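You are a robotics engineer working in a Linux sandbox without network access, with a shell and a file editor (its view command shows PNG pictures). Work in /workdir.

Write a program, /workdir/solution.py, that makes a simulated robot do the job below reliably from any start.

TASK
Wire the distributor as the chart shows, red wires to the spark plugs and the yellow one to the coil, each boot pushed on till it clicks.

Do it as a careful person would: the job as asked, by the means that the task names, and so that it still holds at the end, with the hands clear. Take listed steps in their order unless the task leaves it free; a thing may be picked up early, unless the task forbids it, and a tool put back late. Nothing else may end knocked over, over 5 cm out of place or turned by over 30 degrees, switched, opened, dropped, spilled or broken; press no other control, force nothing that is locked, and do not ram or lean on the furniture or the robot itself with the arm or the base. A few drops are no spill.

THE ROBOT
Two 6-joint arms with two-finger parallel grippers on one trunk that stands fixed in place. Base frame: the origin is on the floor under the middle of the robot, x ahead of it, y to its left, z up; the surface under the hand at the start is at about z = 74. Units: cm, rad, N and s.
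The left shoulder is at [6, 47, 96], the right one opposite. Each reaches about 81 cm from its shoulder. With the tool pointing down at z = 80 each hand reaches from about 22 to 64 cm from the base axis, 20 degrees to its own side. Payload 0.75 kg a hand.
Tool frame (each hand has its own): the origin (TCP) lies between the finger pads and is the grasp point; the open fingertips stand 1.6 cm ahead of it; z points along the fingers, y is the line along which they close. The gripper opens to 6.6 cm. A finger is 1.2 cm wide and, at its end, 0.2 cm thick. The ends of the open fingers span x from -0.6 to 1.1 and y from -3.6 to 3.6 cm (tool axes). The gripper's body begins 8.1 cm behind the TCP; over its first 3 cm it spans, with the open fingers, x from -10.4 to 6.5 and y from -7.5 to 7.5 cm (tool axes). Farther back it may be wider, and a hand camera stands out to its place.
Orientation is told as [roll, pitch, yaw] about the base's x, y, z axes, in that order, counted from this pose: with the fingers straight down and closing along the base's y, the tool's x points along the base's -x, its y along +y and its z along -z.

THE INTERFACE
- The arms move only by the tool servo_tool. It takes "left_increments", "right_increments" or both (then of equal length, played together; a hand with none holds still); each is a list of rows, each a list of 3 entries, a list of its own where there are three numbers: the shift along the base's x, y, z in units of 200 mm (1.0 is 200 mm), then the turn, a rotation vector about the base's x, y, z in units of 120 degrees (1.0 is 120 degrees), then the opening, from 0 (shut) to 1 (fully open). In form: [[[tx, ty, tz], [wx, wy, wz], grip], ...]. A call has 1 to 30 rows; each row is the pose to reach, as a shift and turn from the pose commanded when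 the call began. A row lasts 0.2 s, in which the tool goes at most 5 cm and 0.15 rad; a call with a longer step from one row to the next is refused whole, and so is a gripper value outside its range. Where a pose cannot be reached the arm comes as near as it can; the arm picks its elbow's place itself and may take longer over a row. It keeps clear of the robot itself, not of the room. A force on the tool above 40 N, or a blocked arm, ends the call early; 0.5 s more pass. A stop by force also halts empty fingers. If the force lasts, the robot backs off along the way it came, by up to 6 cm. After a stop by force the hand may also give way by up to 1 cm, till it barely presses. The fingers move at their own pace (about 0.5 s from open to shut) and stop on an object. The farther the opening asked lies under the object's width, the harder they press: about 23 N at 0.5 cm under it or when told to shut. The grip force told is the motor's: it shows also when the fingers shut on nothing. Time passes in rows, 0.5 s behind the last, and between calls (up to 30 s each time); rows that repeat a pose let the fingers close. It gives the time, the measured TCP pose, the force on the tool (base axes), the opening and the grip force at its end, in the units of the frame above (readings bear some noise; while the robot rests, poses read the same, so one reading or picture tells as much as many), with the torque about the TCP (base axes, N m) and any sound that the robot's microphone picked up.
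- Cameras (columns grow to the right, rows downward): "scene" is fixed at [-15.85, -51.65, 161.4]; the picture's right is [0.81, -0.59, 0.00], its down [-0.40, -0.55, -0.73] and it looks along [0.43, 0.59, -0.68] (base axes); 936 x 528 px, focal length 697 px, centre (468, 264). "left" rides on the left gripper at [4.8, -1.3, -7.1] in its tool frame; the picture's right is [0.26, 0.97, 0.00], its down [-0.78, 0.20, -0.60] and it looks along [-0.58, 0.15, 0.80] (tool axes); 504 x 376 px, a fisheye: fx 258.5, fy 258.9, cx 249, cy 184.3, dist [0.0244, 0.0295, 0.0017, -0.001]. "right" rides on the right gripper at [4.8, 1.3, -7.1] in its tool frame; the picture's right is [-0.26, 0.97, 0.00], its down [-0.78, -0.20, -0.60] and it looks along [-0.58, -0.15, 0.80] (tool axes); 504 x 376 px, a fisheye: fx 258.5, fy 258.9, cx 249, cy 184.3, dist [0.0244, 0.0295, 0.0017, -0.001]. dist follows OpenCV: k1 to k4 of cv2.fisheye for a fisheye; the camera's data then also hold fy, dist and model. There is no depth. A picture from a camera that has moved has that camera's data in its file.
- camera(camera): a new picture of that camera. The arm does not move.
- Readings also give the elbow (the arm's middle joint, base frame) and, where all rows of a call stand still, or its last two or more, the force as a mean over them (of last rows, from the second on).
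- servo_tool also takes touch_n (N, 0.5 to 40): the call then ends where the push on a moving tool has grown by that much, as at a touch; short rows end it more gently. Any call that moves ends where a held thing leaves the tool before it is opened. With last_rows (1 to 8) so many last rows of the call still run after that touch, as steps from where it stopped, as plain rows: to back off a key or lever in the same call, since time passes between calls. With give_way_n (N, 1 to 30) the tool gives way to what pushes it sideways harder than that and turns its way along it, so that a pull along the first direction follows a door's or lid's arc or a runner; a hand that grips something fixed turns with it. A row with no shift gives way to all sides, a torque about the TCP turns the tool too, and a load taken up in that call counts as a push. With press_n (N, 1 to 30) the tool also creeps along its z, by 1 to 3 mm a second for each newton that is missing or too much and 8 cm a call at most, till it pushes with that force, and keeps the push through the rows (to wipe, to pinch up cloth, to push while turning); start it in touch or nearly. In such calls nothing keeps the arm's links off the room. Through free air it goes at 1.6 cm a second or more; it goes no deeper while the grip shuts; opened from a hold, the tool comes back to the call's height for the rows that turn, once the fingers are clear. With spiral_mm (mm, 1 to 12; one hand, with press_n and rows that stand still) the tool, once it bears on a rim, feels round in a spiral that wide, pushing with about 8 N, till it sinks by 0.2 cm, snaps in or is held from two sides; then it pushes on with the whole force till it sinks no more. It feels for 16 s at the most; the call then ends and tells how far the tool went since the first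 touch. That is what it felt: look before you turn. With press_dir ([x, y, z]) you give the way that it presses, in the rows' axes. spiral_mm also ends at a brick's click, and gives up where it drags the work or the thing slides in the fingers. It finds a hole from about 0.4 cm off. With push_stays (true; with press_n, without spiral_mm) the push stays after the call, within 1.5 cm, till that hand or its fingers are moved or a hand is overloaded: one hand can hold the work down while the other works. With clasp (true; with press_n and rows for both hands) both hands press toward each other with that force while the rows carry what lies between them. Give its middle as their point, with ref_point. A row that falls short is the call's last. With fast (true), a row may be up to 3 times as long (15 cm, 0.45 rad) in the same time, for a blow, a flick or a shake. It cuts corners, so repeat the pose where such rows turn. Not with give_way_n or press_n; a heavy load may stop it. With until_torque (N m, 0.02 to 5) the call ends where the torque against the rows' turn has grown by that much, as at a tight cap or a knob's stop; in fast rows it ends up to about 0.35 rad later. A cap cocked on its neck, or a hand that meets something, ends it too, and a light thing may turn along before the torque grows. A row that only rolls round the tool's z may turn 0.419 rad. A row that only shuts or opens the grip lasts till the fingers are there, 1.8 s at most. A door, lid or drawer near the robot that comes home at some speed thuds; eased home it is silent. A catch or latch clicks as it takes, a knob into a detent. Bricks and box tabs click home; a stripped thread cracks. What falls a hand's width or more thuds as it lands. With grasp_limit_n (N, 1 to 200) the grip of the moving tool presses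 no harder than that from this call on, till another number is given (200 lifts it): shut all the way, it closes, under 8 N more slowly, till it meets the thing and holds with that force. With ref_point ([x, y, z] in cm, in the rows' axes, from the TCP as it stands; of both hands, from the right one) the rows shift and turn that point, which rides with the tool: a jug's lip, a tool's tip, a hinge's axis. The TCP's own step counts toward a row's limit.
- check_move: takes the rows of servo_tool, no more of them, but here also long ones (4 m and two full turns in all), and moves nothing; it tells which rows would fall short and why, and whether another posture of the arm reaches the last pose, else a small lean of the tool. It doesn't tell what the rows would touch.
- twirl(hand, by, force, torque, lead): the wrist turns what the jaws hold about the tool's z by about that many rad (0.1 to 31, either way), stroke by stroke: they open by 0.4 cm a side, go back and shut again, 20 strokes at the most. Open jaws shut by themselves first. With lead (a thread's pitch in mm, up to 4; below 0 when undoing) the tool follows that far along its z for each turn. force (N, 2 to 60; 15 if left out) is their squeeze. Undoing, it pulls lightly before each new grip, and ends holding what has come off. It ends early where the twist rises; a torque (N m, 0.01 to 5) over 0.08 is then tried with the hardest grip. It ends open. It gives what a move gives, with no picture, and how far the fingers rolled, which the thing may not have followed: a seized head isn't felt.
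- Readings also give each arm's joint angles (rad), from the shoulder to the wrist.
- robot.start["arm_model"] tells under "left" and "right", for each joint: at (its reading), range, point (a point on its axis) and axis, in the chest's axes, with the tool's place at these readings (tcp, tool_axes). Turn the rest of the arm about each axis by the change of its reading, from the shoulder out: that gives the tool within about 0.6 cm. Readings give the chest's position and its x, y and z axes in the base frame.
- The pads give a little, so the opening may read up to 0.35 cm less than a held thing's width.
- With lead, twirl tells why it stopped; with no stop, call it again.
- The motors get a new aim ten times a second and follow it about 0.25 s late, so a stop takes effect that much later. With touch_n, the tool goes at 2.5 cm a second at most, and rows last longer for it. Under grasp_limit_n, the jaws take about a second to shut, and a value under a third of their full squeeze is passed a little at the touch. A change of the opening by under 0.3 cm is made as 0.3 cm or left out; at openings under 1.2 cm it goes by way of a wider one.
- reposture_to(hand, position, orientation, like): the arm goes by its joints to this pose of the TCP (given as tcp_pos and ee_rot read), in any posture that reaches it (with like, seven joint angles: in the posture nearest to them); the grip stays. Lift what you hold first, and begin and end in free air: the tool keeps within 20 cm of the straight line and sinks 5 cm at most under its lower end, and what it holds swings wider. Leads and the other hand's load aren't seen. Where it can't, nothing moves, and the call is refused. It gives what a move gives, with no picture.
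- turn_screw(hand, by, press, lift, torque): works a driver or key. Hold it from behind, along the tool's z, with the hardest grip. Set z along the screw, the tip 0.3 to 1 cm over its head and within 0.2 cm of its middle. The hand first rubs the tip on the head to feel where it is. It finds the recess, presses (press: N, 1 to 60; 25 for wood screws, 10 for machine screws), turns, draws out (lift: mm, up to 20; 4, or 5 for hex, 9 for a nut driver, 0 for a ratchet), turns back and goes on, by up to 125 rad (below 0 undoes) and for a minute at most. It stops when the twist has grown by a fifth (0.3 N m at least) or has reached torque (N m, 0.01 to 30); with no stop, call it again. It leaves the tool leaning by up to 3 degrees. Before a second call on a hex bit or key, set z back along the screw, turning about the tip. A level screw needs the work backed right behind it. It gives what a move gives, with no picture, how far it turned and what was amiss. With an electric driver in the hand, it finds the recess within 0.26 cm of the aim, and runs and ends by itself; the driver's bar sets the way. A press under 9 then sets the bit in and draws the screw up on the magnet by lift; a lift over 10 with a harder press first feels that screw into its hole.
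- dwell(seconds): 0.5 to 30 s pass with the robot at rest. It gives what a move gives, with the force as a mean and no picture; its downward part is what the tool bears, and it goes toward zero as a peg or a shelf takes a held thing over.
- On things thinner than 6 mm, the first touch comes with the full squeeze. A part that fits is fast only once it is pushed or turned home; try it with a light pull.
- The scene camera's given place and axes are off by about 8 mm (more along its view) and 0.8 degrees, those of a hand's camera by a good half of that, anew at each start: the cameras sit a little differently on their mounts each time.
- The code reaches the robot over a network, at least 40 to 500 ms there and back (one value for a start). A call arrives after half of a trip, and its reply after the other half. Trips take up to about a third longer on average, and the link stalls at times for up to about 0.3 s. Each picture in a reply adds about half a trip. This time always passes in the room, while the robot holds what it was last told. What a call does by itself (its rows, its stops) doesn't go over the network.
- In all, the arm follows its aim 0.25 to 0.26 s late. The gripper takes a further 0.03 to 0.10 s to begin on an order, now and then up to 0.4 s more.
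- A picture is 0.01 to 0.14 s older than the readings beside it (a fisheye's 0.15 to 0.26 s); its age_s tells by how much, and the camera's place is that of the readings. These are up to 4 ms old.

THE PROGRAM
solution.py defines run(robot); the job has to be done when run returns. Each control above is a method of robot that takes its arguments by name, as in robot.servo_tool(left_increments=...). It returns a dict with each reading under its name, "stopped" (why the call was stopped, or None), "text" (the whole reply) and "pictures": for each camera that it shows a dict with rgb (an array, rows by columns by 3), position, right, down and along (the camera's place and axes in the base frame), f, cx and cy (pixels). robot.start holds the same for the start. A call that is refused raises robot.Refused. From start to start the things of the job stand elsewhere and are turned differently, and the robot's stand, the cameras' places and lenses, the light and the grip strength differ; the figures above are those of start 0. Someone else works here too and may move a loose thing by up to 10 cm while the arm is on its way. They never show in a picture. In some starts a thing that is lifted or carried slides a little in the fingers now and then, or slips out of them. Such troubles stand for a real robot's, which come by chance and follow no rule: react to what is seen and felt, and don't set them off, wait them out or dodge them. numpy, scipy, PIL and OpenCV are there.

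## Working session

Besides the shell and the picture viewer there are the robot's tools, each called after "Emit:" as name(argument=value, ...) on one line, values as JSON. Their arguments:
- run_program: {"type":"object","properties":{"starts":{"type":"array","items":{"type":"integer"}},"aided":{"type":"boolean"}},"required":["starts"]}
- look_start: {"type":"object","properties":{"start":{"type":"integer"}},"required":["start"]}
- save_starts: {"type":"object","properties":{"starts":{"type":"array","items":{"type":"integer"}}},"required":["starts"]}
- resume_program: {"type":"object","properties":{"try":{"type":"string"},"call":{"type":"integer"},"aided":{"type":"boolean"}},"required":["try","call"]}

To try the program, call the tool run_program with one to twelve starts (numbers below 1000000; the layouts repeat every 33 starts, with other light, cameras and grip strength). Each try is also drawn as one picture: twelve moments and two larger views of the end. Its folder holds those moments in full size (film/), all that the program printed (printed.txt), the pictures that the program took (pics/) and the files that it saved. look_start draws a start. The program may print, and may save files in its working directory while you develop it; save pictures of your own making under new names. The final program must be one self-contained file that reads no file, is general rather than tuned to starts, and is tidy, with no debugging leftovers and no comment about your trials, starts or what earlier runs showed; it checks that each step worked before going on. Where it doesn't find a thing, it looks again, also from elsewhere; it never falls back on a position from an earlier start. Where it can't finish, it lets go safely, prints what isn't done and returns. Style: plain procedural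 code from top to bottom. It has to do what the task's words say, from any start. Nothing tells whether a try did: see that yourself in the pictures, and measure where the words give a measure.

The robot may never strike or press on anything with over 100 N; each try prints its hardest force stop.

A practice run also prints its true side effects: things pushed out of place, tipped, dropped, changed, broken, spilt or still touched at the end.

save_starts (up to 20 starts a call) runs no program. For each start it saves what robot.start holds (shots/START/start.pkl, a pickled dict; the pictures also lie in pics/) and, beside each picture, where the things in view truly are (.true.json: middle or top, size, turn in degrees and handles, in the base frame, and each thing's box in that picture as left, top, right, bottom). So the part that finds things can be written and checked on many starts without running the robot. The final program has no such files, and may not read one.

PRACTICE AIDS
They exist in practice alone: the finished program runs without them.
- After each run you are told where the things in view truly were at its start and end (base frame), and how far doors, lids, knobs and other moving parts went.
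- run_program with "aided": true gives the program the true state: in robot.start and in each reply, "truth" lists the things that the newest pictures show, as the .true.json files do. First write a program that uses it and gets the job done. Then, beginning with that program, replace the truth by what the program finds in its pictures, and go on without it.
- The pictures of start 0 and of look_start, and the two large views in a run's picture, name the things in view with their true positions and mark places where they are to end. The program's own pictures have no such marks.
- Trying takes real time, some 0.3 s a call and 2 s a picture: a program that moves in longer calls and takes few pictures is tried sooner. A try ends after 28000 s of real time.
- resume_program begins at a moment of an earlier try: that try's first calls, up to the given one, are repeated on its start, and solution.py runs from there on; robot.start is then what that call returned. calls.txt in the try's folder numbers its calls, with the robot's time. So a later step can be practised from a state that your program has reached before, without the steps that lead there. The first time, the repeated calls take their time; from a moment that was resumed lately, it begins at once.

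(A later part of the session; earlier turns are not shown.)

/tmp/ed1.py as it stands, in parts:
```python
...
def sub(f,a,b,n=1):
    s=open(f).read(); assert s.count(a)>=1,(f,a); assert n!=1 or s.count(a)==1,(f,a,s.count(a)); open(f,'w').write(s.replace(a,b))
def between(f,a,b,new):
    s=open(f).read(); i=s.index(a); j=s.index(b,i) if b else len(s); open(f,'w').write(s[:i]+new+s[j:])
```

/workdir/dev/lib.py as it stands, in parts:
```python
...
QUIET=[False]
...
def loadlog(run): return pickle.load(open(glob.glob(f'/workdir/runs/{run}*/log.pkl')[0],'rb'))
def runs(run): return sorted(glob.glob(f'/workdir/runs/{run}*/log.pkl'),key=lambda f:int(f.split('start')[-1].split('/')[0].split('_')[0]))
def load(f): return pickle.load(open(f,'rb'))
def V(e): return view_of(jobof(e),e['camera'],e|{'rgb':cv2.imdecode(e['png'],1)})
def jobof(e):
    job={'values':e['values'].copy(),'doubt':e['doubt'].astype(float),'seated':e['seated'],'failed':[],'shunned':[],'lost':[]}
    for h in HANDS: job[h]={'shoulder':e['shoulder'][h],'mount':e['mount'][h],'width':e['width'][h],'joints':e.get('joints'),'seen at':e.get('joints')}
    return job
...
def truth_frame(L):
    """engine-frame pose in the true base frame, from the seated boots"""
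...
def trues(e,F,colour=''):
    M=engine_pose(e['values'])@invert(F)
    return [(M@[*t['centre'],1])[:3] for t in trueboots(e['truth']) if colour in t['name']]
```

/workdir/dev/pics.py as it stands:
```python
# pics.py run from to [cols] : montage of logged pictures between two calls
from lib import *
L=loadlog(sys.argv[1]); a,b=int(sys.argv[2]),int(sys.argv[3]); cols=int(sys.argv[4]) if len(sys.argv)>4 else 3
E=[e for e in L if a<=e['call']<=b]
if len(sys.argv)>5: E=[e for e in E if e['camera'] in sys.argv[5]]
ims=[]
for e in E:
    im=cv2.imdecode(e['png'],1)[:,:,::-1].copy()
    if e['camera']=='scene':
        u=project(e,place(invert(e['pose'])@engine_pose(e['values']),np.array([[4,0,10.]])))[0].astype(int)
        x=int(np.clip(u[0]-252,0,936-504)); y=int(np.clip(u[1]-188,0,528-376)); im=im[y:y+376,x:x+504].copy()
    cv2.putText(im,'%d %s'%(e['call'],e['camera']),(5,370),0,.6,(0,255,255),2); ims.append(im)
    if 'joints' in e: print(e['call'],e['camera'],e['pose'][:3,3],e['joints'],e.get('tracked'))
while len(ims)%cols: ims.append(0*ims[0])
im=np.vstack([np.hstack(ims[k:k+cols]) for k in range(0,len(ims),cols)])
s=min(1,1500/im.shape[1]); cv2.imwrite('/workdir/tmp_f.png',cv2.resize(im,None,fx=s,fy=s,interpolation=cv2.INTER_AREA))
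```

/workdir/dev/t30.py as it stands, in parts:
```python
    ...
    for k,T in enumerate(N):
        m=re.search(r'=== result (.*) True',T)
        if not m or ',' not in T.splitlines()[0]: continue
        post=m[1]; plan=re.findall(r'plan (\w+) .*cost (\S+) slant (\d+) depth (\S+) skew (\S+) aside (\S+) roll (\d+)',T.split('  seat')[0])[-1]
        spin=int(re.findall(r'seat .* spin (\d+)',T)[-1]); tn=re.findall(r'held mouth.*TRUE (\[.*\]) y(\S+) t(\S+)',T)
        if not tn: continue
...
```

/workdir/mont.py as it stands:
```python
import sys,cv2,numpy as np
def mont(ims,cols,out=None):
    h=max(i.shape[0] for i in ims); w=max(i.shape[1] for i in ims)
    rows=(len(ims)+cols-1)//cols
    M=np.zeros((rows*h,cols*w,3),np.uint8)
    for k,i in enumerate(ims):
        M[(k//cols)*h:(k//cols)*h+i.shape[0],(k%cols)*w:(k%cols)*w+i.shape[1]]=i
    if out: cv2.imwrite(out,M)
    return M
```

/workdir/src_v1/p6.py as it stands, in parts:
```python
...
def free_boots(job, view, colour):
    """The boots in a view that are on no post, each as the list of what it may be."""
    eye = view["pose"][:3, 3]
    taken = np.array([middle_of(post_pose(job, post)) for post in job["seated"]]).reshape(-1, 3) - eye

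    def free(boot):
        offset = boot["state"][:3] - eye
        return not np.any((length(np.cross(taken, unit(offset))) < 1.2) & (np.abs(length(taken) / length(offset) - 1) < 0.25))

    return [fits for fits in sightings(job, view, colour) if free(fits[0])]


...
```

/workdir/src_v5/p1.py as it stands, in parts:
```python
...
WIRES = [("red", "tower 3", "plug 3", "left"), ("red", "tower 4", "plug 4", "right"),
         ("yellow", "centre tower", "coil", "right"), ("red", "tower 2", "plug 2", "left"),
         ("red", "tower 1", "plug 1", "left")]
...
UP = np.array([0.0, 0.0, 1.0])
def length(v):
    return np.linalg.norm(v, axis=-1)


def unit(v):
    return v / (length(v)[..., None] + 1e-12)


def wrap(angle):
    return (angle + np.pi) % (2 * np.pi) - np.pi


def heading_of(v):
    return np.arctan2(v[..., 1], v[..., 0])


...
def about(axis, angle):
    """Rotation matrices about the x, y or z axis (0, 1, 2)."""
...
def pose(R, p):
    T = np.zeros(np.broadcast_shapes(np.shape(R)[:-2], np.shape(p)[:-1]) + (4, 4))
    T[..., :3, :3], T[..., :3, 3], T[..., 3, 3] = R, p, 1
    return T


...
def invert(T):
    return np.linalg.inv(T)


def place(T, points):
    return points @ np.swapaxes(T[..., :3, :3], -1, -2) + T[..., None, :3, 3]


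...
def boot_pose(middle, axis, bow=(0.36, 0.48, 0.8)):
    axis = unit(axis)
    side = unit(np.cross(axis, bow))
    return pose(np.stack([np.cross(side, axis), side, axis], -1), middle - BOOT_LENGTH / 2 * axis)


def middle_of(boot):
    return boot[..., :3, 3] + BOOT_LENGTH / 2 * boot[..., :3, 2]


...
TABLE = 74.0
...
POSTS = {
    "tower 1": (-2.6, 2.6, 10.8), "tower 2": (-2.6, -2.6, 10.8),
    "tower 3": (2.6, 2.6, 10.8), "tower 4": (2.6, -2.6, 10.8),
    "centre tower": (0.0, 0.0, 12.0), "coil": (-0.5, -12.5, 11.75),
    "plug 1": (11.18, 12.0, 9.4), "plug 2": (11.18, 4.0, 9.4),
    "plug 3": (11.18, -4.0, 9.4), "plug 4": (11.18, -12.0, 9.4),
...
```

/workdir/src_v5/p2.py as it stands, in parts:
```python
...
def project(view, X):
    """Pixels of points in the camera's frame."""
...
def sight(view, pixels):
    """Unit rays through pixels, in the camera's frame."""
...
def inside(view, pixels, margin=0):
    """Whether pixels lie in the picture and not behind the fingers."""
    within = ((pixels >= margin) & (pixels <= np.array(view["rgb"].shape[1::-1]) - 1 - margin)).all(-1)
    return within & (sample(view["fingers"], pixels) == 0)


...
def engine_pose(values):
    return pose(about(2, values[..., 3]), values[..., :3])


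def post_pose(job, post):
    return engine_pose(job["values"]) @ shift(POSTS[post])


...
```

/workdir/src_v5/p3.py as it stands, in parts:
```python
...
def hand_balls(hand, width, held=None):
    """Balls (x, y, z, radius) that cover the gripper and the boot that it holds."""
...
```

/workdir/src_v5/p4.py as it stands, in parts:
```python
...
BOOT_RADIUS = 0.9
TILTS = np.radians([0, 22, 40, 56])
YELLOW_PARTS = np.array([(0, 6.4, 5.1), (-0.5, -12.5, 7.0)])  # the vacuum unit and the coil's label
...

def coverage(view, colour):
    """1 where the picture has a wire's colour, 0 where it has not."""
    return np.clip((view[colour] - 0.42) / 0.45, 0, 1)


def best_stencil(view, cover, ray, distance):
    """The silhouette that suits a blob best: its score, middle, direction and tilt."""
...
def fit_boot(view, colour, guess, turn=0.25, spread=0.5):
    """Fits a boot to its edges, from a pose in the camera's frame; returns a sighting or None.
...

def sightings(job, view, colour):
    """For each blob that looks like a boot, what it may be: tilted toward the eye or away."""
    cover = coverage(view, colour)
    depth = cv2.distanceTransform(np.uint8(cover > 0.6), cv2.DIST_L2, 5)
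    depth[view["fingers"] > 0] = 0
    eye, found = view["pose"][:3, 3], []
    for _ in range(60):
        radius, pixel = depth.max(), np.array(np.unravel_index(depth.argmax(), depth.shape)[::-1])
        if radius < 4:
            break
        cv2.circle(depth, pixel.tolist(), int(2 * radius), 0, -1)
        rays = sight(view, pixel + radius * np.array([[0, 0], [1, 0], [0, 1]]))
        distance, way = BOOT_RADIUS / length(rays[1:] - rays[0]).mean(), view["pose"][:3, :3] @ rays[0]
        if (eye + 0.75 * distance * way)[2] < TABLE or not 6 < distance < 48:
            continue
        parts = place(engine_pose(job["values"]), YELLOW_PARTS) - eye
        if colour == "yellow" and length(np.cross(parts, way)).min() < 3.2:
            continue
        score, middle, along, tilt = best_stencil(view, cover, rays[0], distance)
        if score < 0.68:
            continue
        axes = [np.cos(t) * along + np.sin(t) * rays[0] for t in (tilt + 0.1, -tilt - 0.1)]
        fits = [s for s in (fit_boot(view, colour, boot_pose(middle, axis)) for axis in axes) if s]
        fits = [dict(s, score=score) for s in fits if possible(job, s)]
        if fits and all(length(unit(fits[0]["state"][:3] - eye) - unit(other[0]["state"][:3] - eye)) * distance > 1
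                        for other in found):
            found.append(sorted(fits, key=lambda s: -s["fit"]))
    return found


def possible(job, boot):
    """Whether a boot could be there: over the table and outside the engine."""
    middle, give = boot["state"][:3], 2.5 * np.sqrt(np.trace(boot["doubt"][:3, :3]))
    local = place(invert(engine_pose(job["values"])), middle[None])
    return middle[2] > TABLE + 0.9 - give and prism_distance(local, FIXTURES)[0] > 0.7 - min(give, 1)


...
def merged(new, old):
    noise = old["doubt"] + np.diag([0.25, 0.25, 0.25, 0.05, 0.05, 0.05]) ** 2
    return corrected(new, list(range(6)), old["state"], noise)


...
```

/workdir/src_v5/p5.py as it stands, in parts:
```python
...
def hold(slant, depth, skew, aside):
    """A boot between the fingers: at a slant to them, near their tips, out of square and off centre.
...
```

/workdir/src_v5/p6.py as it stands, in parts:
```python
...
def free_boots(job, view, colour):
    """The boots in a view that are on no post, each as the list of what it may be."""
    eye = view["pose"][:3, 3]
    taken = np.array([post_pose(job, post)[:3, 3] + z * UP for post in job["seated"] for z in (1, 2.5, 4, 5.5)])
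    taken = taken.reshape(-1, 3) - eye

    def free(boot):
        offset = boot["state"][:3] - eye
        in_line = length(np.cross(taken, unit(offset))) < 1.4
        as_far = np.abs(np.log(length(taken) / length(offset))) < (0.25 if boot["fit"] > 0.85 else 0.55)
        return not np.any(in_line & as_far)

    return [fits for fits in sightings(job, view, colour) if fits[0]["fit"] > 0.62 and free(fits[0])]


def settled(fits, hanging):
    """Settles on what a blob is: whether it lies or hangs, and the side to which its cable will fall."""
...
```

View /tmp/a.png

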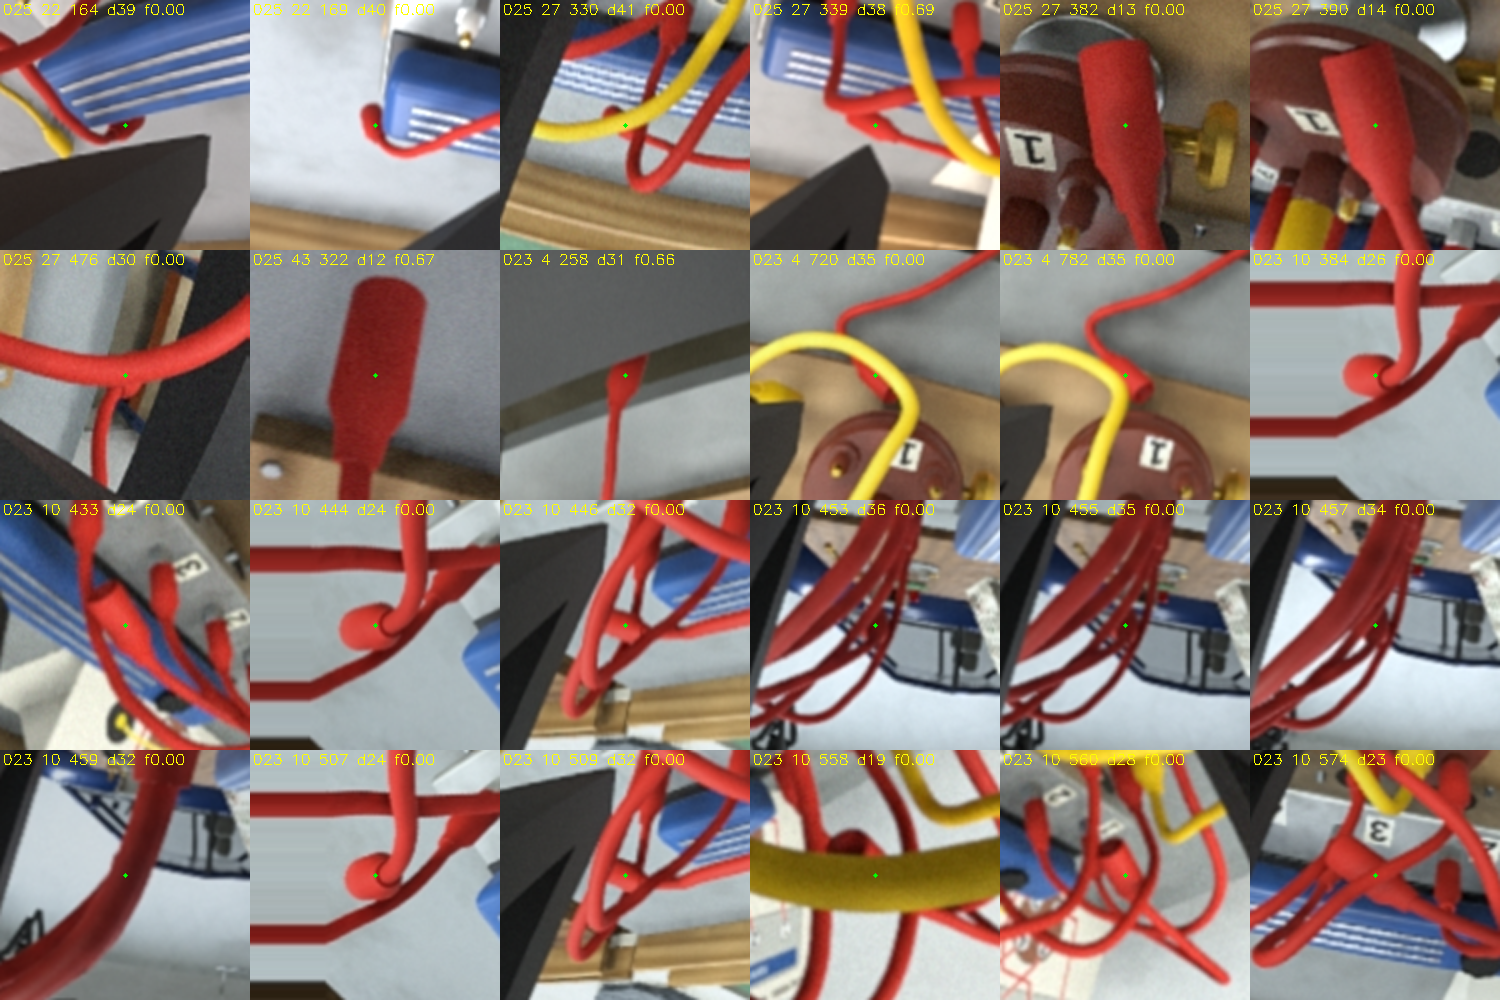

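View /workdir/tmp_f.png

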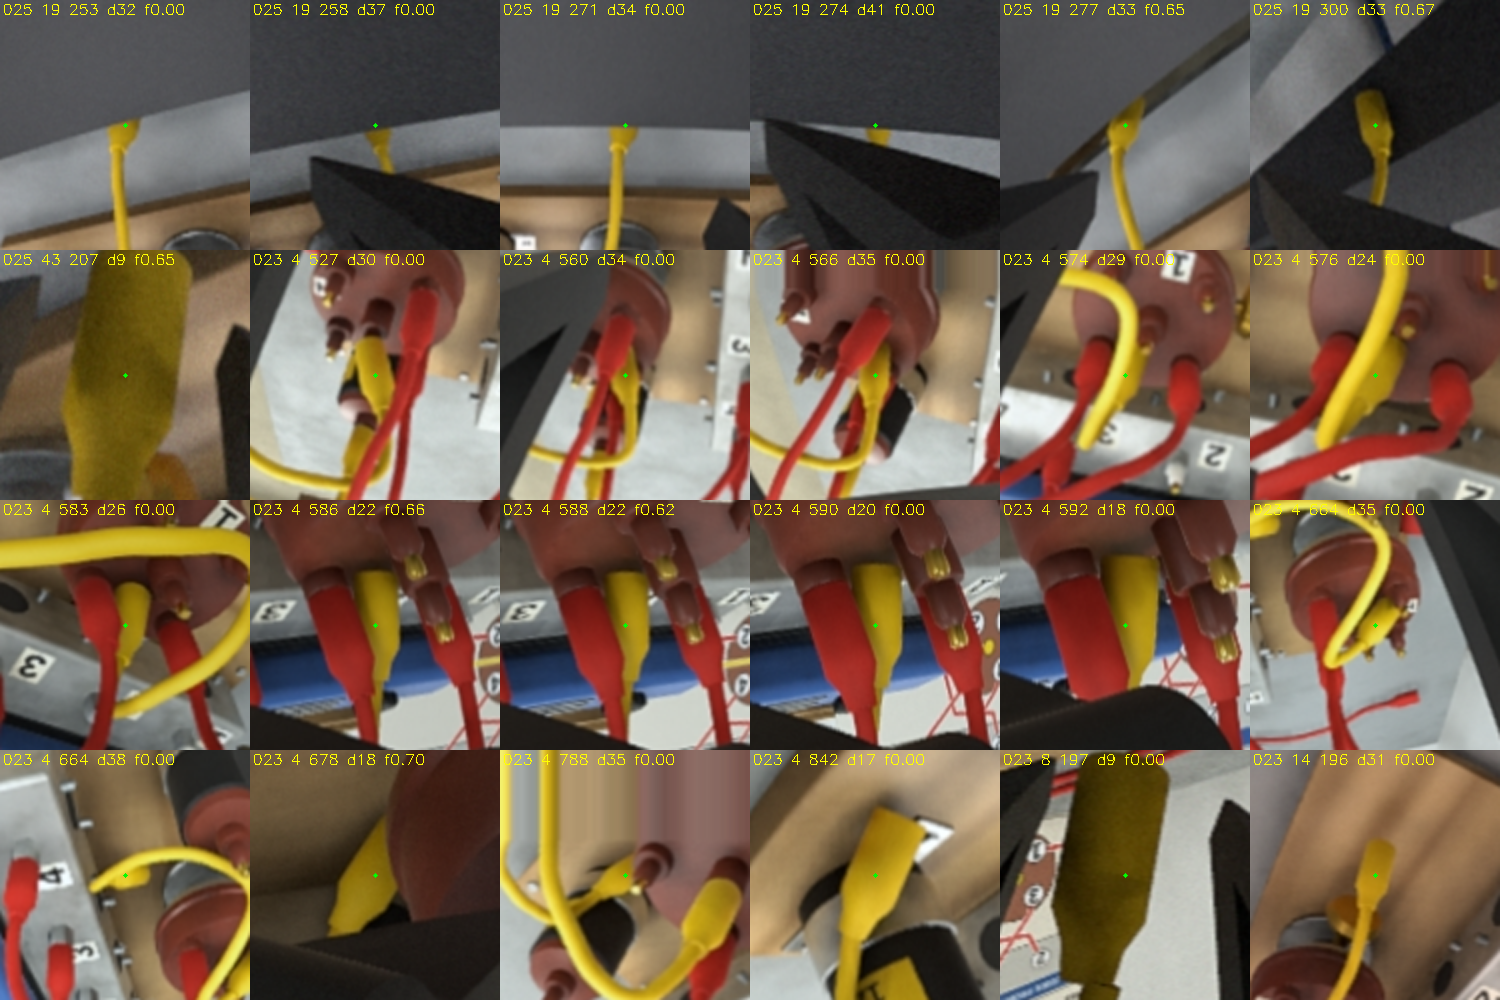

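```bash
cd /workdir; cat /tmp/ed1.py; python - <<'E'
exec(open('/tmp/ed1.py').read())
sub('p4','''def coverage(view, colour):
    """1 where the picture has a wire's colour, 0 where it has not."""
    return np.clip((view[colour] - 0.42) / 0.45, 0, 1)
''','''def coverage(view, colour, floor=0.42):
    """1 where the picture has a wire's colour, 0 where it has not."""
    return np.clip((view[colour] - floor) / 0.45, 0, 1)
''')
E
```

```text
import re
def sub(f,a,b,n=1):
    s=open(f).read(); assert s.count(a)>=1,(f,a); assert n!=1 or s.count(a)==1,(f,a,s.count(a)); open(f,'w').write(s.replace(a,b))
def between(f,a,b,new):
    s=open(f).read(); i=s.index(a); j=s.index(b,i) if b else len(s); open(f,'w').write(s[:i]+new+s[j:])Traceback (most recent call last):
  File "<stdin>", line 2, in <module>
  File "<string>", line 3, in sub
FileNotFoundError: [Errno 2] No such file or directory: 'p4'
```

```bash
cd /workdir; python - <<'E'
exec(open('/tmp/ed1.py').read())
f='src/p4.py'
sub(f,'''def coverage(view, colour):
    """1 where the picture has a wire's colour, 0 where it has not."""
    return np.clip((view[colour] - 0.42) / 0.45, 0, 1)
''','''def coverage(view, colour, floor=FLOORS[0]):
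    """1 where the picture has a wire's colour, 0 where it has not."""
    return np.clip((view[colour] - floor) / 0.45, 0, 1)


def thick_spots(view, cover):
    """Rays through the thick parts of a coverage, each with the distance at which a boot looks so thick."""
    depth, spots = cv2.distanceTransform(np.uint8(cover > 0.6), cv2.DIST_L2, 5), []
    depth[view["fingers"] > 0] = 0
    while depth.max() >= 4 and len(spots) < 60:
        radius, pixel = depth.max(), np.array(np.unravel_index(depth.argmax(), depth.shape)[::-1])
        cv2.circle(depth, pixel.tolist(), int(2 * radius), 0, -1)
        rays = sight(view, pixel + radius * np.array([[0, 0], [1, 0], [0, 1]]))
        spots.append((rays[0], BOOT_RADIUS / length(rays[1:] - rays[0]).mean()))
    return spots
''')
sub(f,'''TILTS = np''','''FLOORS = (0.42, 0.72)  # of a wire's colour; the higher one parts it from the cap and the board
TILTS = np''')
between(f,'def sightings(','def possible(','''def sightings(job, view, colour):
    """For each blob that looks like a boot, what it may be: tilted toward the eye or away."""
    eye, found, kept = view["pose"][:3, 3], [], []
    parts = place(engine_pose(job["values"]), YELLOW_PARTS) - eye
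    for cover in (coverage(view, colour, floor) for floor in FLOORS):
        for ray, distance in thick_spots(view, cover):
            way = view["pose"][:3, :3] @ ray
            if (eye + 0.75 * distance * way)[2] < TABLE or not 6 < distance < 48:
                continue
            if colour == "yellow" and np.any((length(np.cross(parts, way)) < 3.2) & (length(parts) < 1.6 * distance)):
                continue
            score, middle, along, tilt = best_stencil(view, cover, ray, distance)
            if score < 0.68:
                continue
            axes = [np.cos(t) * along + np.sin(t) * ray for t in (tilt + 0.1, -tilt - 0.1)]
            fits = [fit_boot(view, colour, boot_pose(middle, axis)) for axis in axes]
            found.append(sorted((s for s in fits if s and possible(job, s)), key=lambda s: -s["fit"]))
    for fits in sorted(filter(None, found), key=lambda fits: -fits[0]["fit"]):
        offset = fits[0]["state"][:3] - eye
        if all(length(np.cross(offset, unit(other[0]["state"][:3] - eye))) > 1 for other in kept):
            kept.append(fits)
    return kept


''')
E
grep -n '"score"' src/*.py; cd dev; NP=2 OMP_NUM_THREADS=1 python t37.py /tmp/b1.pkl 025 023
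```

```text
T red table 770 [ 24   1   3   3   5  17 717]
T red air 290 [ 31   5   1   4   6  17 226]
T yellow table 212 [  3   0   1   0   4  12 192]
T yellow air 94 [18  3  3  4  4  8 54]
F red table 31 [ 0 22  2  4  1  1  1]
F red air 494 [  0 358  80  33  14   6   3]
F yellow table 10 [0 4 3 0 1 2 0]
F yellow air 121 [ 0 80 23 15  1  2  0]
345.7672460079193
```

```bash
cd /workdir/dev; python - <<'E'
import pickle
A=pickle.load(open('/tmp/b0.pkl','rb')); R=pickle.load(open('/tmp/b1.pkl','rb'))
for a,r in zip([a for a in A if a[0]=='T'],[r for r in R if r[0]=='T']):
    if r[6]<20 and (r[3]<.75 or a[3]<.7): print(r[1:3],r[4:6],round(r[6]),round(a[3],2),round(r[3],2))
print()
for r in R:
    if r[0]=='F' and r[3]>.84: print(r[1:3],r[4:6],round(r[6]),round(r[3],2))
E
```

```text
('yellow', np.False_) ('025_start20', 104) 12 0.74 0.74
('red', np.True_) ('025_start27', 382) 13 0 0.85
('red', np.True_) ('025_start27', 390) 14 0 0.63
('yellow', np.True_) ('025_start43', 207) 9 0.65 0.75
('red', np.True_) ('025_start43', 322) 12 0.67 0.84
('red', np.True_) ('023_start3', 73) 15 0.74 0.74
('yellow', np.True_) ('023_start4', 590) 20 0 0
('yellow', np.True_) ('023_start4', 592) 18 0 0
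('yellow', np.True_) ('023_start4', 675) 15 0.73 0.73
('yellow', np.True_) ('023_start4', 678) 18 0.7 0.7
('yellow', np.True_) ('023_start4', 842) 17 0 0.76
('yellow', np.True_) ('023_start8', 197) 9 0 0.91
('red', np.True_) ('023_start10', 558) 19 0 0
('yellow', np.False_) ('023_start11', 135) 15 0.65 0.89
('red', np.True_) ('023_start13', 247) 14 0 0
('red', np.True_) ('023_start18', 453) 15 0 0
('red', np.True_) ('023_start18', 484) 16 0 0.77
('red', np.True_) ('023_start18', 500) 16 0 0.8
('red', np.True_) ('023_start18', 548) 16 0.64 0.78

('yellow', np.False_) ('025_start19', 253) 45 0.84
('red', np.True_) ('025_start24', 215) 46 1.0
('red', np.True_) ('025_start25', 211) 38 0.91
('red', np.True_) ('025_start25', 271) 41 0.86
('yellow', np.False_) ('025_start27', 73) 52 0.85
('red', np.True_) ('025_start27', 218) 41 0.89
('red', np.False_) ('025_start27', 222) 26 0.88
('red', np.False_) ('025_start27', 495) 53 0.85
('red', np.False_) ('025_start51', 322) 49 0.96
('red', np.True_) ('023_start3', 286) 51 0.86
('yellow', np.True_) ('023_start4', 551) 40 0.86
('yellow', np.True_) ('023_start4', 669) 42 0.87
('red', np.True_) ('023_start4', 799) 40 0.84
('red', np.True_) ('023_start13', 247) 14 0.97
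('yellow', np.False_) ('023_start18', 97) 46 0.89
('red', np.True_) ('023_start18', 423) 33 0.86
('red', np.True_) ('023_start18', 523) 47 0.86
('red', np.True_) ('023_start18', 555) 46 0.85
```

```bash
cd /workdir; python - <<'E'
exec(open('/tmp/ed1.py').read())
f='src/p4.py'
sub(f,'''    for cover in (coverage(view, colour, floor) for floor in FLOORS):
        for ray''','''    for floor, least in zip(FLOORS, (0.62, 0.78)):
        cover = coverage(view, colour, floor)
        for ray''')
sub(f,'''            found.append(sorted((s for s in fits if s and possible(job, s)), key=lambda s: -s["fit"]))
    for fits in sorted(filter(None, found), key=lambda fits: -fits[0]["fit"]):
''','''            fits = sorted((s for s in fits if s and possible(job, s)), key=lambda s: -s["fit"])
            if fits and fits[0]["fit"] > least:
                found.append(fits)
    for fits in sorted(found, key=lambda fits: -fits[0]["fit"]):
''')
sub(f,'''def possible(''','''def refits(view, boot):
    """Fits of a boot in a new view, begun from the places that an earlier sighting leaves open."""
    spreads, ways = np.linalg.eigh(boot["doubt"][:3, :3])
    middles = boot["state"][:3] + np.outer([0, -0.8, 0.8, -1.6, 1.6], np.sqrt(spreads[2]) * ways[:, 2])
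    fits = [fit_boot(view, boot["colour"], invert(view["pose"]) @ boot_pose(middle, boot["state"][3:]))
            for middle in middles]
    return [s for s in fits if s and s["fit"] > 0.72]


def possible(''')
sub('src/p6.py','''if fits[0]["fit"] > 0.62 and free(fits[0])]''','''if free(fits[0])]''')
E
cd dev; cat > t39.py <<'E'
from lib import *
# model-based refit between consecutive views
import multiprocessing as mp
QUIET[0]=True
def one(f):
    L=load(f); F=truth_frame(L); out=[]; prev={}
    for e in L:
        if e['camera']=='scene' or e['width'][e['camera']]<3 or not e['truth']: continue
        job=jobof(e); posts=np.array([middle_of(post_pose(job,p)) for p in POSTS]); v=None
        for colour in ('red','yellow'):
            for c in trues(e,F,colour):
                if length(posts-c).min()<1 or c[2]<77: continue
                v=v or V(e); eye=v['pose'][:3,3]
                B=[settled(b,True) for b in free_boots(job,v,colour)]
                B=[b for b in B if length(np.cross(unit(b['state'][:3]-eye),c-eye))<1.1 and abs(np.log(length(b['state'][:3]-eye)/length(c-eye)))<.2]
                X=place(invert(v['pose']),c[None])
                if colour in prev and length(prev[colour][0]-c)<.4 and length(c-eye)<20 and X[0,2]>3 and inside(v,project(v,X),10).all():
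                    R=[merged(s,prev[colour][1]) for s in refits(v,prev[colour][1])]
                    R=[m for m in R if m[1]<25]
                    s=min(R,key=lambda m:m[1]-20*m[0]['fit'])[0] if R else None
                    out.append((f.split('/')[-2],e['call'],colour,B[0]['fit'] if B else 0,s['fit'] if s else 0,length(s['state'][:3]-c) if s else 0,length(merged(B[0],prev[colour][1])[0]['state'][:3]-c) if B else 0))
                if B: prev[colour]=(c,B[0])
    return out
if __name__=='__main__':
    R=sum(mp.Pool(2).map(one,[f for r in sys.argv[1:] for f in runs(r)],1),[])
    A=np.array([r[3:] for r in R]); print(len(R),(A[:,:2]>.72).mean(0),np.percentile(A[(A[:,:2]>0).all(1)][:,2:],[50,90,99],axis=0))
    for r in R:
        if r[3]<.75 or r[4]<.75 or r[5]>.6: print(*r[:3],np.array(r[3:]))
E
OMP_NUM_THREADS=1 python t39.py 025 023
```

```text
277 [0.96 0.97] [[0.11 0.12]
 [0.19 0.21]
 [0.26 0.33]]
025_start20 71 red [0.91 0.75 0.13 0.1 ]
025_start22 210 red [0.97 0.   0.   0.11]
025_start27 390 red [0 0 0 0]
025_start27 461 red [0.87 0.   0.   0.13]
025_start43 207 yellow [0.74 0.75 0.04 0.06]
023_start3 73 red [0.74 0.97 0.18 0.26]
023_start4 590 yellow [0 0 0 0]
023_start4 592 yellow [0 0 0 0]
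023_start4 675 yellow [0.73 0.78 0.1  0.15]
023_start4 678 yellow [0.68 0.   0.   1.51]
023_start4 834 red [0.   0.87 0.13 0.  ]
023_start7 196 yellow [0.78 0.75 0.07 0.12]
023_start10 262 red [0.75 0.78 0.11 0.14]
023_start13 247 red [0.   0.96 2.92 0.  ]
023_start14 136 red [0.96 0.   0.   0.04]
023_start14 203 yellow [0.92 0.   0.   0.22]
023_start18 453 red [0 0 0 0]
023_start18 484 red [0.   0.76 0.06 0.  ]
023_start18 500 red [0.65 0.83 0.09 0.26]
023_start18 532 red [0.57 0.78 0.09 0.38]
023_start18 548 red [0.62 0.79 0.13 0.24]
```

```bash
cd /workdir/dev; cat > t36.py <<'E'
from lib import *
L=loadlog('025_start27'); ims=[]; F=truth_frame(L)
for e in L:
    if e['call'] in (382,390,384):
        v=V(e); job=jobof(e); c=min(trues(e,F),key=lambda c:length(c-[30.4,14,85]))
        for ax in ([.7,.32,.64],[.2,.1,.97],[.5,.2,.8]):
            s=fit_boot(v,'red',invert(v['pose'])@boot_pose(c,np.array(ax)))
            print(e['call'],c,s and (s['state'],s['fit']))
        print([(f[0]['state'],round(f[0]['fit'],2)) for f in sightings(job,v,'red') if length(f[0]['state'][:3]-c)<3])
E
python t36.py
```

```text
382 [30.08 14.08 85.06] (array([30.09, 14.13, 85.18,  0.65,  0.32,  0.69]), np.float64(0.8579545454545454))
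382 [30.08 14.08 85.06] (array([29.89, 14.15, 85.32,  0.5 ,  0.34,  0.8 ]), np.float64(0.803921568627451))
382 [30.08 14.08 85.06] (array([30.08, 14.13, 85.2 ,  0.62,  0.33,  0.71]), np.float64(0.8806818181818182))
[(array([30.1 , 14.13, 85.16,  0.66,  0.32,  0.67]), np.float64(0.85))]
384 [30.08 14.08 85.06] (array([30.23, 14.17, 85.02,  0.67,  0.29,  0.68]), np.float64(0.9))
384 [30.08 14.08 85.06] (array([30.08, 14.1 , 85.17,  0.3 ,  0.12,  0.94]), np.float64(0.8877551020408163))
384 [30.08 14.08 85.06] (array([30.42, 14.26, 84.89,  0.5 ,  0.21,  0.84]), np.float64(0.8481012658227848))
[(array([29.55, 13.85, 85.72,  0.17,  0.06,  0.98]), np.float64(0.91))]
390 [30.08 14.08 85.06] (array([29.94, 14.18, 85.17,  0.65,  0.33,  0.68]), np.float64(0.7777777777777778))
390 [30.08 14.08 85.06] None
390 [30.08 14.08 85.06] (array([29.93, 14.18, 85.17,  0.64,  0.33,  0.69]), np.float64(0.8068181818181818))
[]
```

```bash
cd /workdir && python - <<'E'
import re,glob,numpy as np
rows=[]
for f in sorted(glob.glob('runs/02[0-5]_start*/notes.txt')):
    L=open(f).read().splitlines(); steps=[i for i,l in enumerate(L) if l.startswith('=== step')]+[len(L)]
    for a,b in zip(steps,steps[1:]):
        if 'rehang' in L[a] or ',' in L[a]: continue
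        T=L[a:b]; offs=[i for i,l in enumerate(T) if l.startswith('  off')]
        if len(offs)<2: continue
        pl=[l for l in T[:offs[1]] if l.startswith('  plan')][-1]
        m=re.search(r'\[(.*?)\].*slant (\d+).*roll (\d+)',pl); st=np.array(m[1].split(),float)
        if st[2]<77: continue
        tr=[np.array(re.search(r'TRUE \[(.*?)\]',l)[1].split(','),float) for l in T[offs[0]:] if ('again' in l or 'moved' in l) and 'TRUE' in l]
        if len(tr)<2: continue
        roll=(int(m[3])+180)%360-180
        rows.append((abs(roll),int(m[2]),np.linalg.norm(tr[1]-tr[0]),f.split('/')[1],L[a][9:24],a,round(st[2])))
for lo,hi in((0,25),(25,45),(45,65),(65,95),(95,125),(125,181)):
    d=np.array([r[2] for r in rows if lo<=r[0]<hi]); print(lo,hi,len(d),(d>.4).sum(),(d>1).sum())
for r in rows:
    if r[2]>.4: print(r)
E
```

```text
0 25 29 2 1
25 45 53 0 0
45 65 40 1 0
65 95 18 2 2
95 125 50 1 0
125 181 1 0 0
(10, 40, np.float64(1.9131126469709065), '020_start17', "['centre tower'", 632, 81)
(110, 47, np.float64(0.7681145747868563), '020_start18', "['tower 2'] cal", 1032, 96)
(90, 40, np.float64(3.2326459750489227), '020_start7', "['plug 2'] call", 976, 89)
(90, 40, np.float64(1.8708286933869682), '020_start7', "['plug 2'] call", 1046, 89)
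(60, 47, np.float64(0.4242640687119295), '023_start13', "['plug 3'] call", 149, 81)
(0, 47, np.float64(0.5830951894845231), '023_start13', "['plug 2'] call", 597, 78)
```

```bash
cd /workdir/dev && cat > t40.py <<'E'
from lib import *
import re
rows=[]
for f in sorted(glob.glob('../runs/02[0-5]_start*/notes.txt')):
    L=open(f).read().splitlines(); steps=[i for i,l in enumerate(L) if l.startswith('=== step')]+[len(L)]
    try: LG=load(f.replace('notes.txt','log.pkl'))
    except Exception: continue
    for a,b in zip(steps,steps[1:]):
        if 'rehang' in L[a] or ',' in L[a]: continue
        post=re.search(r"'(.*?)'",L[a])[1]; call=int(L[a].split()[-1]); e=[x for x in LG if x['call']>=call][0]
        other=[p for w in WIRES if post in w for p in w[1:3] if p!=post][0]
        T=L[a:b]; last=None; pl=None; moved=0; close=False
        for l in T:
            if l.startswith('  plan'): cur=l
            if l.startswith('  off'):
                o=np.array(re.search(r'\[(.*?)\]',l)[1].split(),float)
                close=np.linalg.norm(o[:3])<.35 and np.linalg.norm(o[3:5])<2.5 and 3<o[5]<9 and last is not None
                pl=cur
            if ('again' in l or 'moved' in l) and 'TRUE' in l:
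                t=np.array(re.search(r'TRUE \[(.*?)\]',l)[1].split(','),float)
                if close:
                    m=re.search(r'plan (\w+) \[(.*?)\].*slant (\d+) depth ([\d.]+).*roll (\d+)',pl); st=np.array(m[2].split(),float)
                    if st[2]>77:
                        B=boot_pose(st[:3],st[3:],-UP); tool=B@invert(hold(np.radians([[float(m[3])]]),np.array([[float(m[4])]]),np.zeros(1),np.zeros(1))[0,0]@pose(about(2,np.radians(float(m[5]))),0*UP))
                        P0=(B@[0,0,4.2,1])[:3]; P3=(post_pose(e,other)@[0,0,4.2,1])[:3]; u=np.linspace(0,1,21)[:,None]
                        for k in np.arange(.5,2.5,.05):
                            C=(1-u)**3*P0+3*u*(1-u)**2*(P0+10*k*B[:3,2])+3*u*u*(1-u)*(P3+7*k*UP)+u**3*P3
                            if length(np.diff(C,axis=0)).sum()>26: break
                        balls=hand_balls(m[1],3.4)[:12]
                        gap=(length(place(tool,balls[:,:3])[:,None]-C)-balls[:,3:]).min()
                        rows.append((round(gap,1),round(np.linalg.norm(t-last),1),f.split('/')[2],post,a,m[3],m[5],round(st[2]),round(k,2)))
                last=t; close=False
rows.sort()
for r in rows[:25]: print(*r)
print(np.percentile([r[0] for r in rows],[10,25,50,75]),np.percentile([r[-1] for r in rows],[10,25,50,75,90]))
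for r in rows[25:]:
    if r[1]>.4: print(*r)
E
python t40.py
```

```text
-2.8 1.9 020_start7 plug 2 1799 40 30 93 2.05
-2.2 1.2 020_start7 plug 2 1799 40 350 93 1.85
-2.2 2.5 020_start7 plug 2 1746 40 60 93 1.95
-2.1 0.7 020_start7 plug 2 1907 40 20 93 1.8
-2.1 1.6 020_start7 plug 2 1799 40 10 92 1.8
-2.1 3.2 020_start7 plug 2 976 40 90 89 1.95
-1.8 0.2 020_start7 tower 3 1386 40 250 87 1.75
-1.8 3.0 020_start7 plug 2 1799 40 60 93 1.9
-1.7 0.0 020_start7 plug 2 1046 40 90 89 1.95
-0.7 0.0 020_start11 plug 1 1172 47 340 84 2.1
-0.7 0.5 020_start7 plug 2 1907 47 20 93 1.9
-0.6 2.6 025_start22 plug 4 497 47 30 89 1.9
-0.6 2.7 025_start27 tower 1 1122 47 110 86 1.8
-0.4 9.3 020_start7 plug 2 871 47 80 89 1.9
-0.2 0.0 020_start15 plug 1 1304 47 260 90 1.95
0.3 0.0 020_start7 tower 3 1303 47 270 87 1.6
0.6 0.0 020_start2 plug 1 1293 47 340 103 1.5
0.7 0.0 023_start13 plug 2 597 40 240 80 0.6
0.7 0.0 023_start14 plug 2 640 40 240 81 0.65
0.8 0.2 025_start25 plug 2 628 40 250 80 0.65
0.9 0.0 023_start10 plug 2 638 40 250 80 0.65
0.9 0.0 025_start27 plug 2 633 40 240 80 0.65
1.0 0.0 020_start13 plug 2 1112 40 260 80 0.7
1.0 0.0 023_start11 plug 2 619 40 240 80 0.7
1.0 0.0 023_start12 plug 2 643 40 250 80 0.65
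[0.83 1.73 3.55 4.4 ] [0.6  0.65 0.65 0.69 1.41]
5.0 0.8 020_start18 tower 2 1032 47 110 96 1.1
```

```bash
cd /workdir && awk '/call 279/,/call 311/' runs/025_start27/notes.txt | grep -E "option|again|upright|route|  seat" | cut -c1-200; cd dev; python pics.py 025_start27 279 296 3 > /dev/null; cat t32.py | head -40
```

```text
  route [0 0 0] cost 29 cable lack 0.0
  option [56.49 45.04 74.51 -0.97  0.11  0.23] doubt 3.5 fit 0.95 bow [ 0.19  0.87 -0.32] TRUE [56.4, 45.2, 74.9] y-103 t90
  route [0 0 1] cost 54 cable lack 0.0
  again [56.08 45.09 74.71 -0.96  0.23  0.02] surprise 2.9 fit 0.92 lying 0.3 TRUE [56.4, 45.2, 74.9] y-103 t90
  again [56.15 45.09 74.8  -0.96  0.24  0.06] surprise 0.8 fit 0.97 lying 0.6 TRUE [56.4, 45.2, 74.9] y-103 t90
  seat plug 1 spin 190 cost 3.9 [-0.21  0.49  1.63 -0.95  1.15  1.99] cable 1.0
  upright 0.0 30.0 16.0 0.55 cost -4.9 snag 0.0
  route [ 0 10  1] cost 105 cable lack 0.0
  route [0 0 0] cost 28 cable lack 0.0
from lib import *
QUIET[0]=True
print(' '*9,' '.join('%3d'%a for a in range(0,360,10)))
for ex,ey in eval(sys.argv[1]):
    job=fake(0); job['values'][:4]=ex,ey,74,0; job['failed']=[]
    for h in HANDS: job[h]['joints']=inverse(job[h],rest_pose(h))
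    print(ex,ey)
    for w in WIRES:
        for st in next_steps(job,w):
            print('%-9s'%st['post'][:9],' '.join('%3d'%c for c in st['hang']))
        job['seated'].update({w[1]:0,w[2]:0})
```

View /workdir/tmp_f.png

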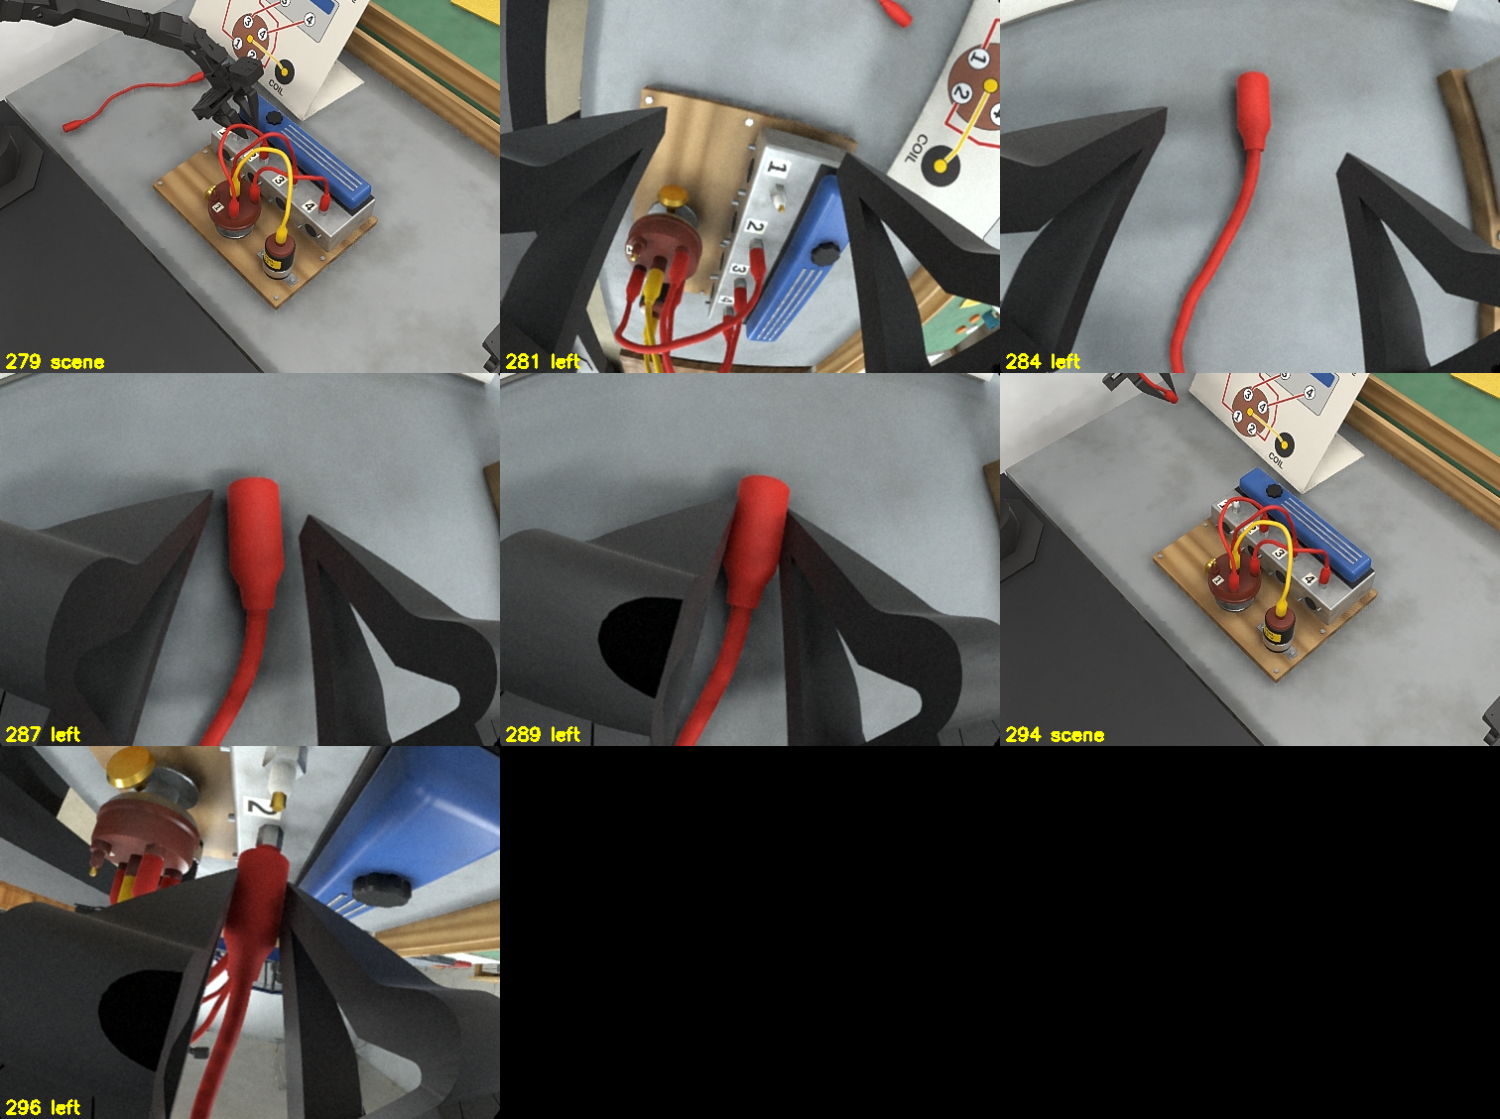

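```bash
cd /workdir/dev && cat > t41.py <<'E'
from lib import *
import re,collections
R=collections.defaultdict(list)
for f in sorted(sum([glob.glob(f'../runs/{r}_start*/notes.txt') for r in sys.argv[1:]],[])):
    L=open(f).read().splitlines(); steps=[i for i,l in enumerate(L) if l.startswith('=== step')]+[len(L)]
    LG=load(f.replace('notes.txt','log.pkl')); F=truth_frame(LG)
    for n,(a,b) in enumerate(zip(steps,steps[1:])):
        if ',' not in L[a]: continue
        T='\n'.join(L[a:b]); m=re.search(r'=== result (.*) True',T)
        if not m or m[1]=='aside' or b==len(L): continue
        post=m[1]; spin=float(re.findall(r'  seat .* spin (\d+)',T)[-1]); call=int(L[b].split()[-1])
        colour='yellow' if post in('coil','centre tower') else 'red'
        roll=re.findall(r'  plan .* skew (-?\d+).* roll (\d+)',T)[-1]
        for e in LG:
            if e['call']<call or not e['truth']: continue
            posts=np.array([middle_of(post_pose(e,p)) for p in e['seated']])
            C=[c for c in trues(e,F,colour) if length(posts-c).min()>1 and c[2]>75.6]
            if C:
                d=C[0]-post_pose(e,post)[:3,3]
                R[post].append((round(np.degrees(wrap(heading_of(d)-np.radians(spin)))),round(length(d[:2])),int(spin),f.split('/')[2].replace('_start','.'),roll)); break
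for p in sorted(R):
    e=np.array([r[0] for r in R[p]]); print(p,len(e),'median',np.median(e),'sorted',np.sort(e))
    print('    ',[r for r in R[p] if abs(r[0])>30])
E
python t41.py 023 025
```

```text
centre tower 9 median -5.0 sorted [-14 -12  -8  -5  -5  -3  -2   9  28]
     []
coil 16 median 11.5 sorted [-12  -8  -5  -5   3   5   8  11  12  12  13  13  14  15  19  32]
     [(32, 23, 100, '025.22', ('14', '70'))]
plug 1 2 median 97.0 sorted [ 88 106]
     [(88, 25, 180, '023.10', ('-27', '290')), (106, 21, 190, '025.27', ('-14', '290'))]
plug 2 1 median -140.0 sorted [-140]
     [(-140, 20, 180, '023.18', ('-27', '290'))]
plug 3 12 median 7.5 sorted [-19  -7  -5   2   5   7   8  14  15  17  25  32]
     [(32, 24, 200, '023.8', ('-14', '290'))]
plug 4 4 median 0.5 sorted [-12  -5   6  15]
     []
tower 1 21 median 6.0 sorted [-17 -11  -3  -1   0   3   3   4   5   6   6   6   8  10  11  11  12  12  14  14 154]
     [(154, 6, 80, '023.4', ('0', '70'))]
tower 2 23 median 6.0 sorted [-3  2  2  3  3  3  3  4  4  6  6  6  6  7  7  8  9  9 11 12 14 14 52]
     [(52, 24, 90, '023.4', ('0', '70'))]
tower 3 12 median 9.5 sorted [-15 -14 -12  -6   4   8  11  11  12  13  14  18]
     []
tower 4 20 median 2.0 sorted [-25 -16 -15 -14 -12 -11  -7  -7  -1   2   2   5   5   6   7  14  14  15  16  24]
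     []
```

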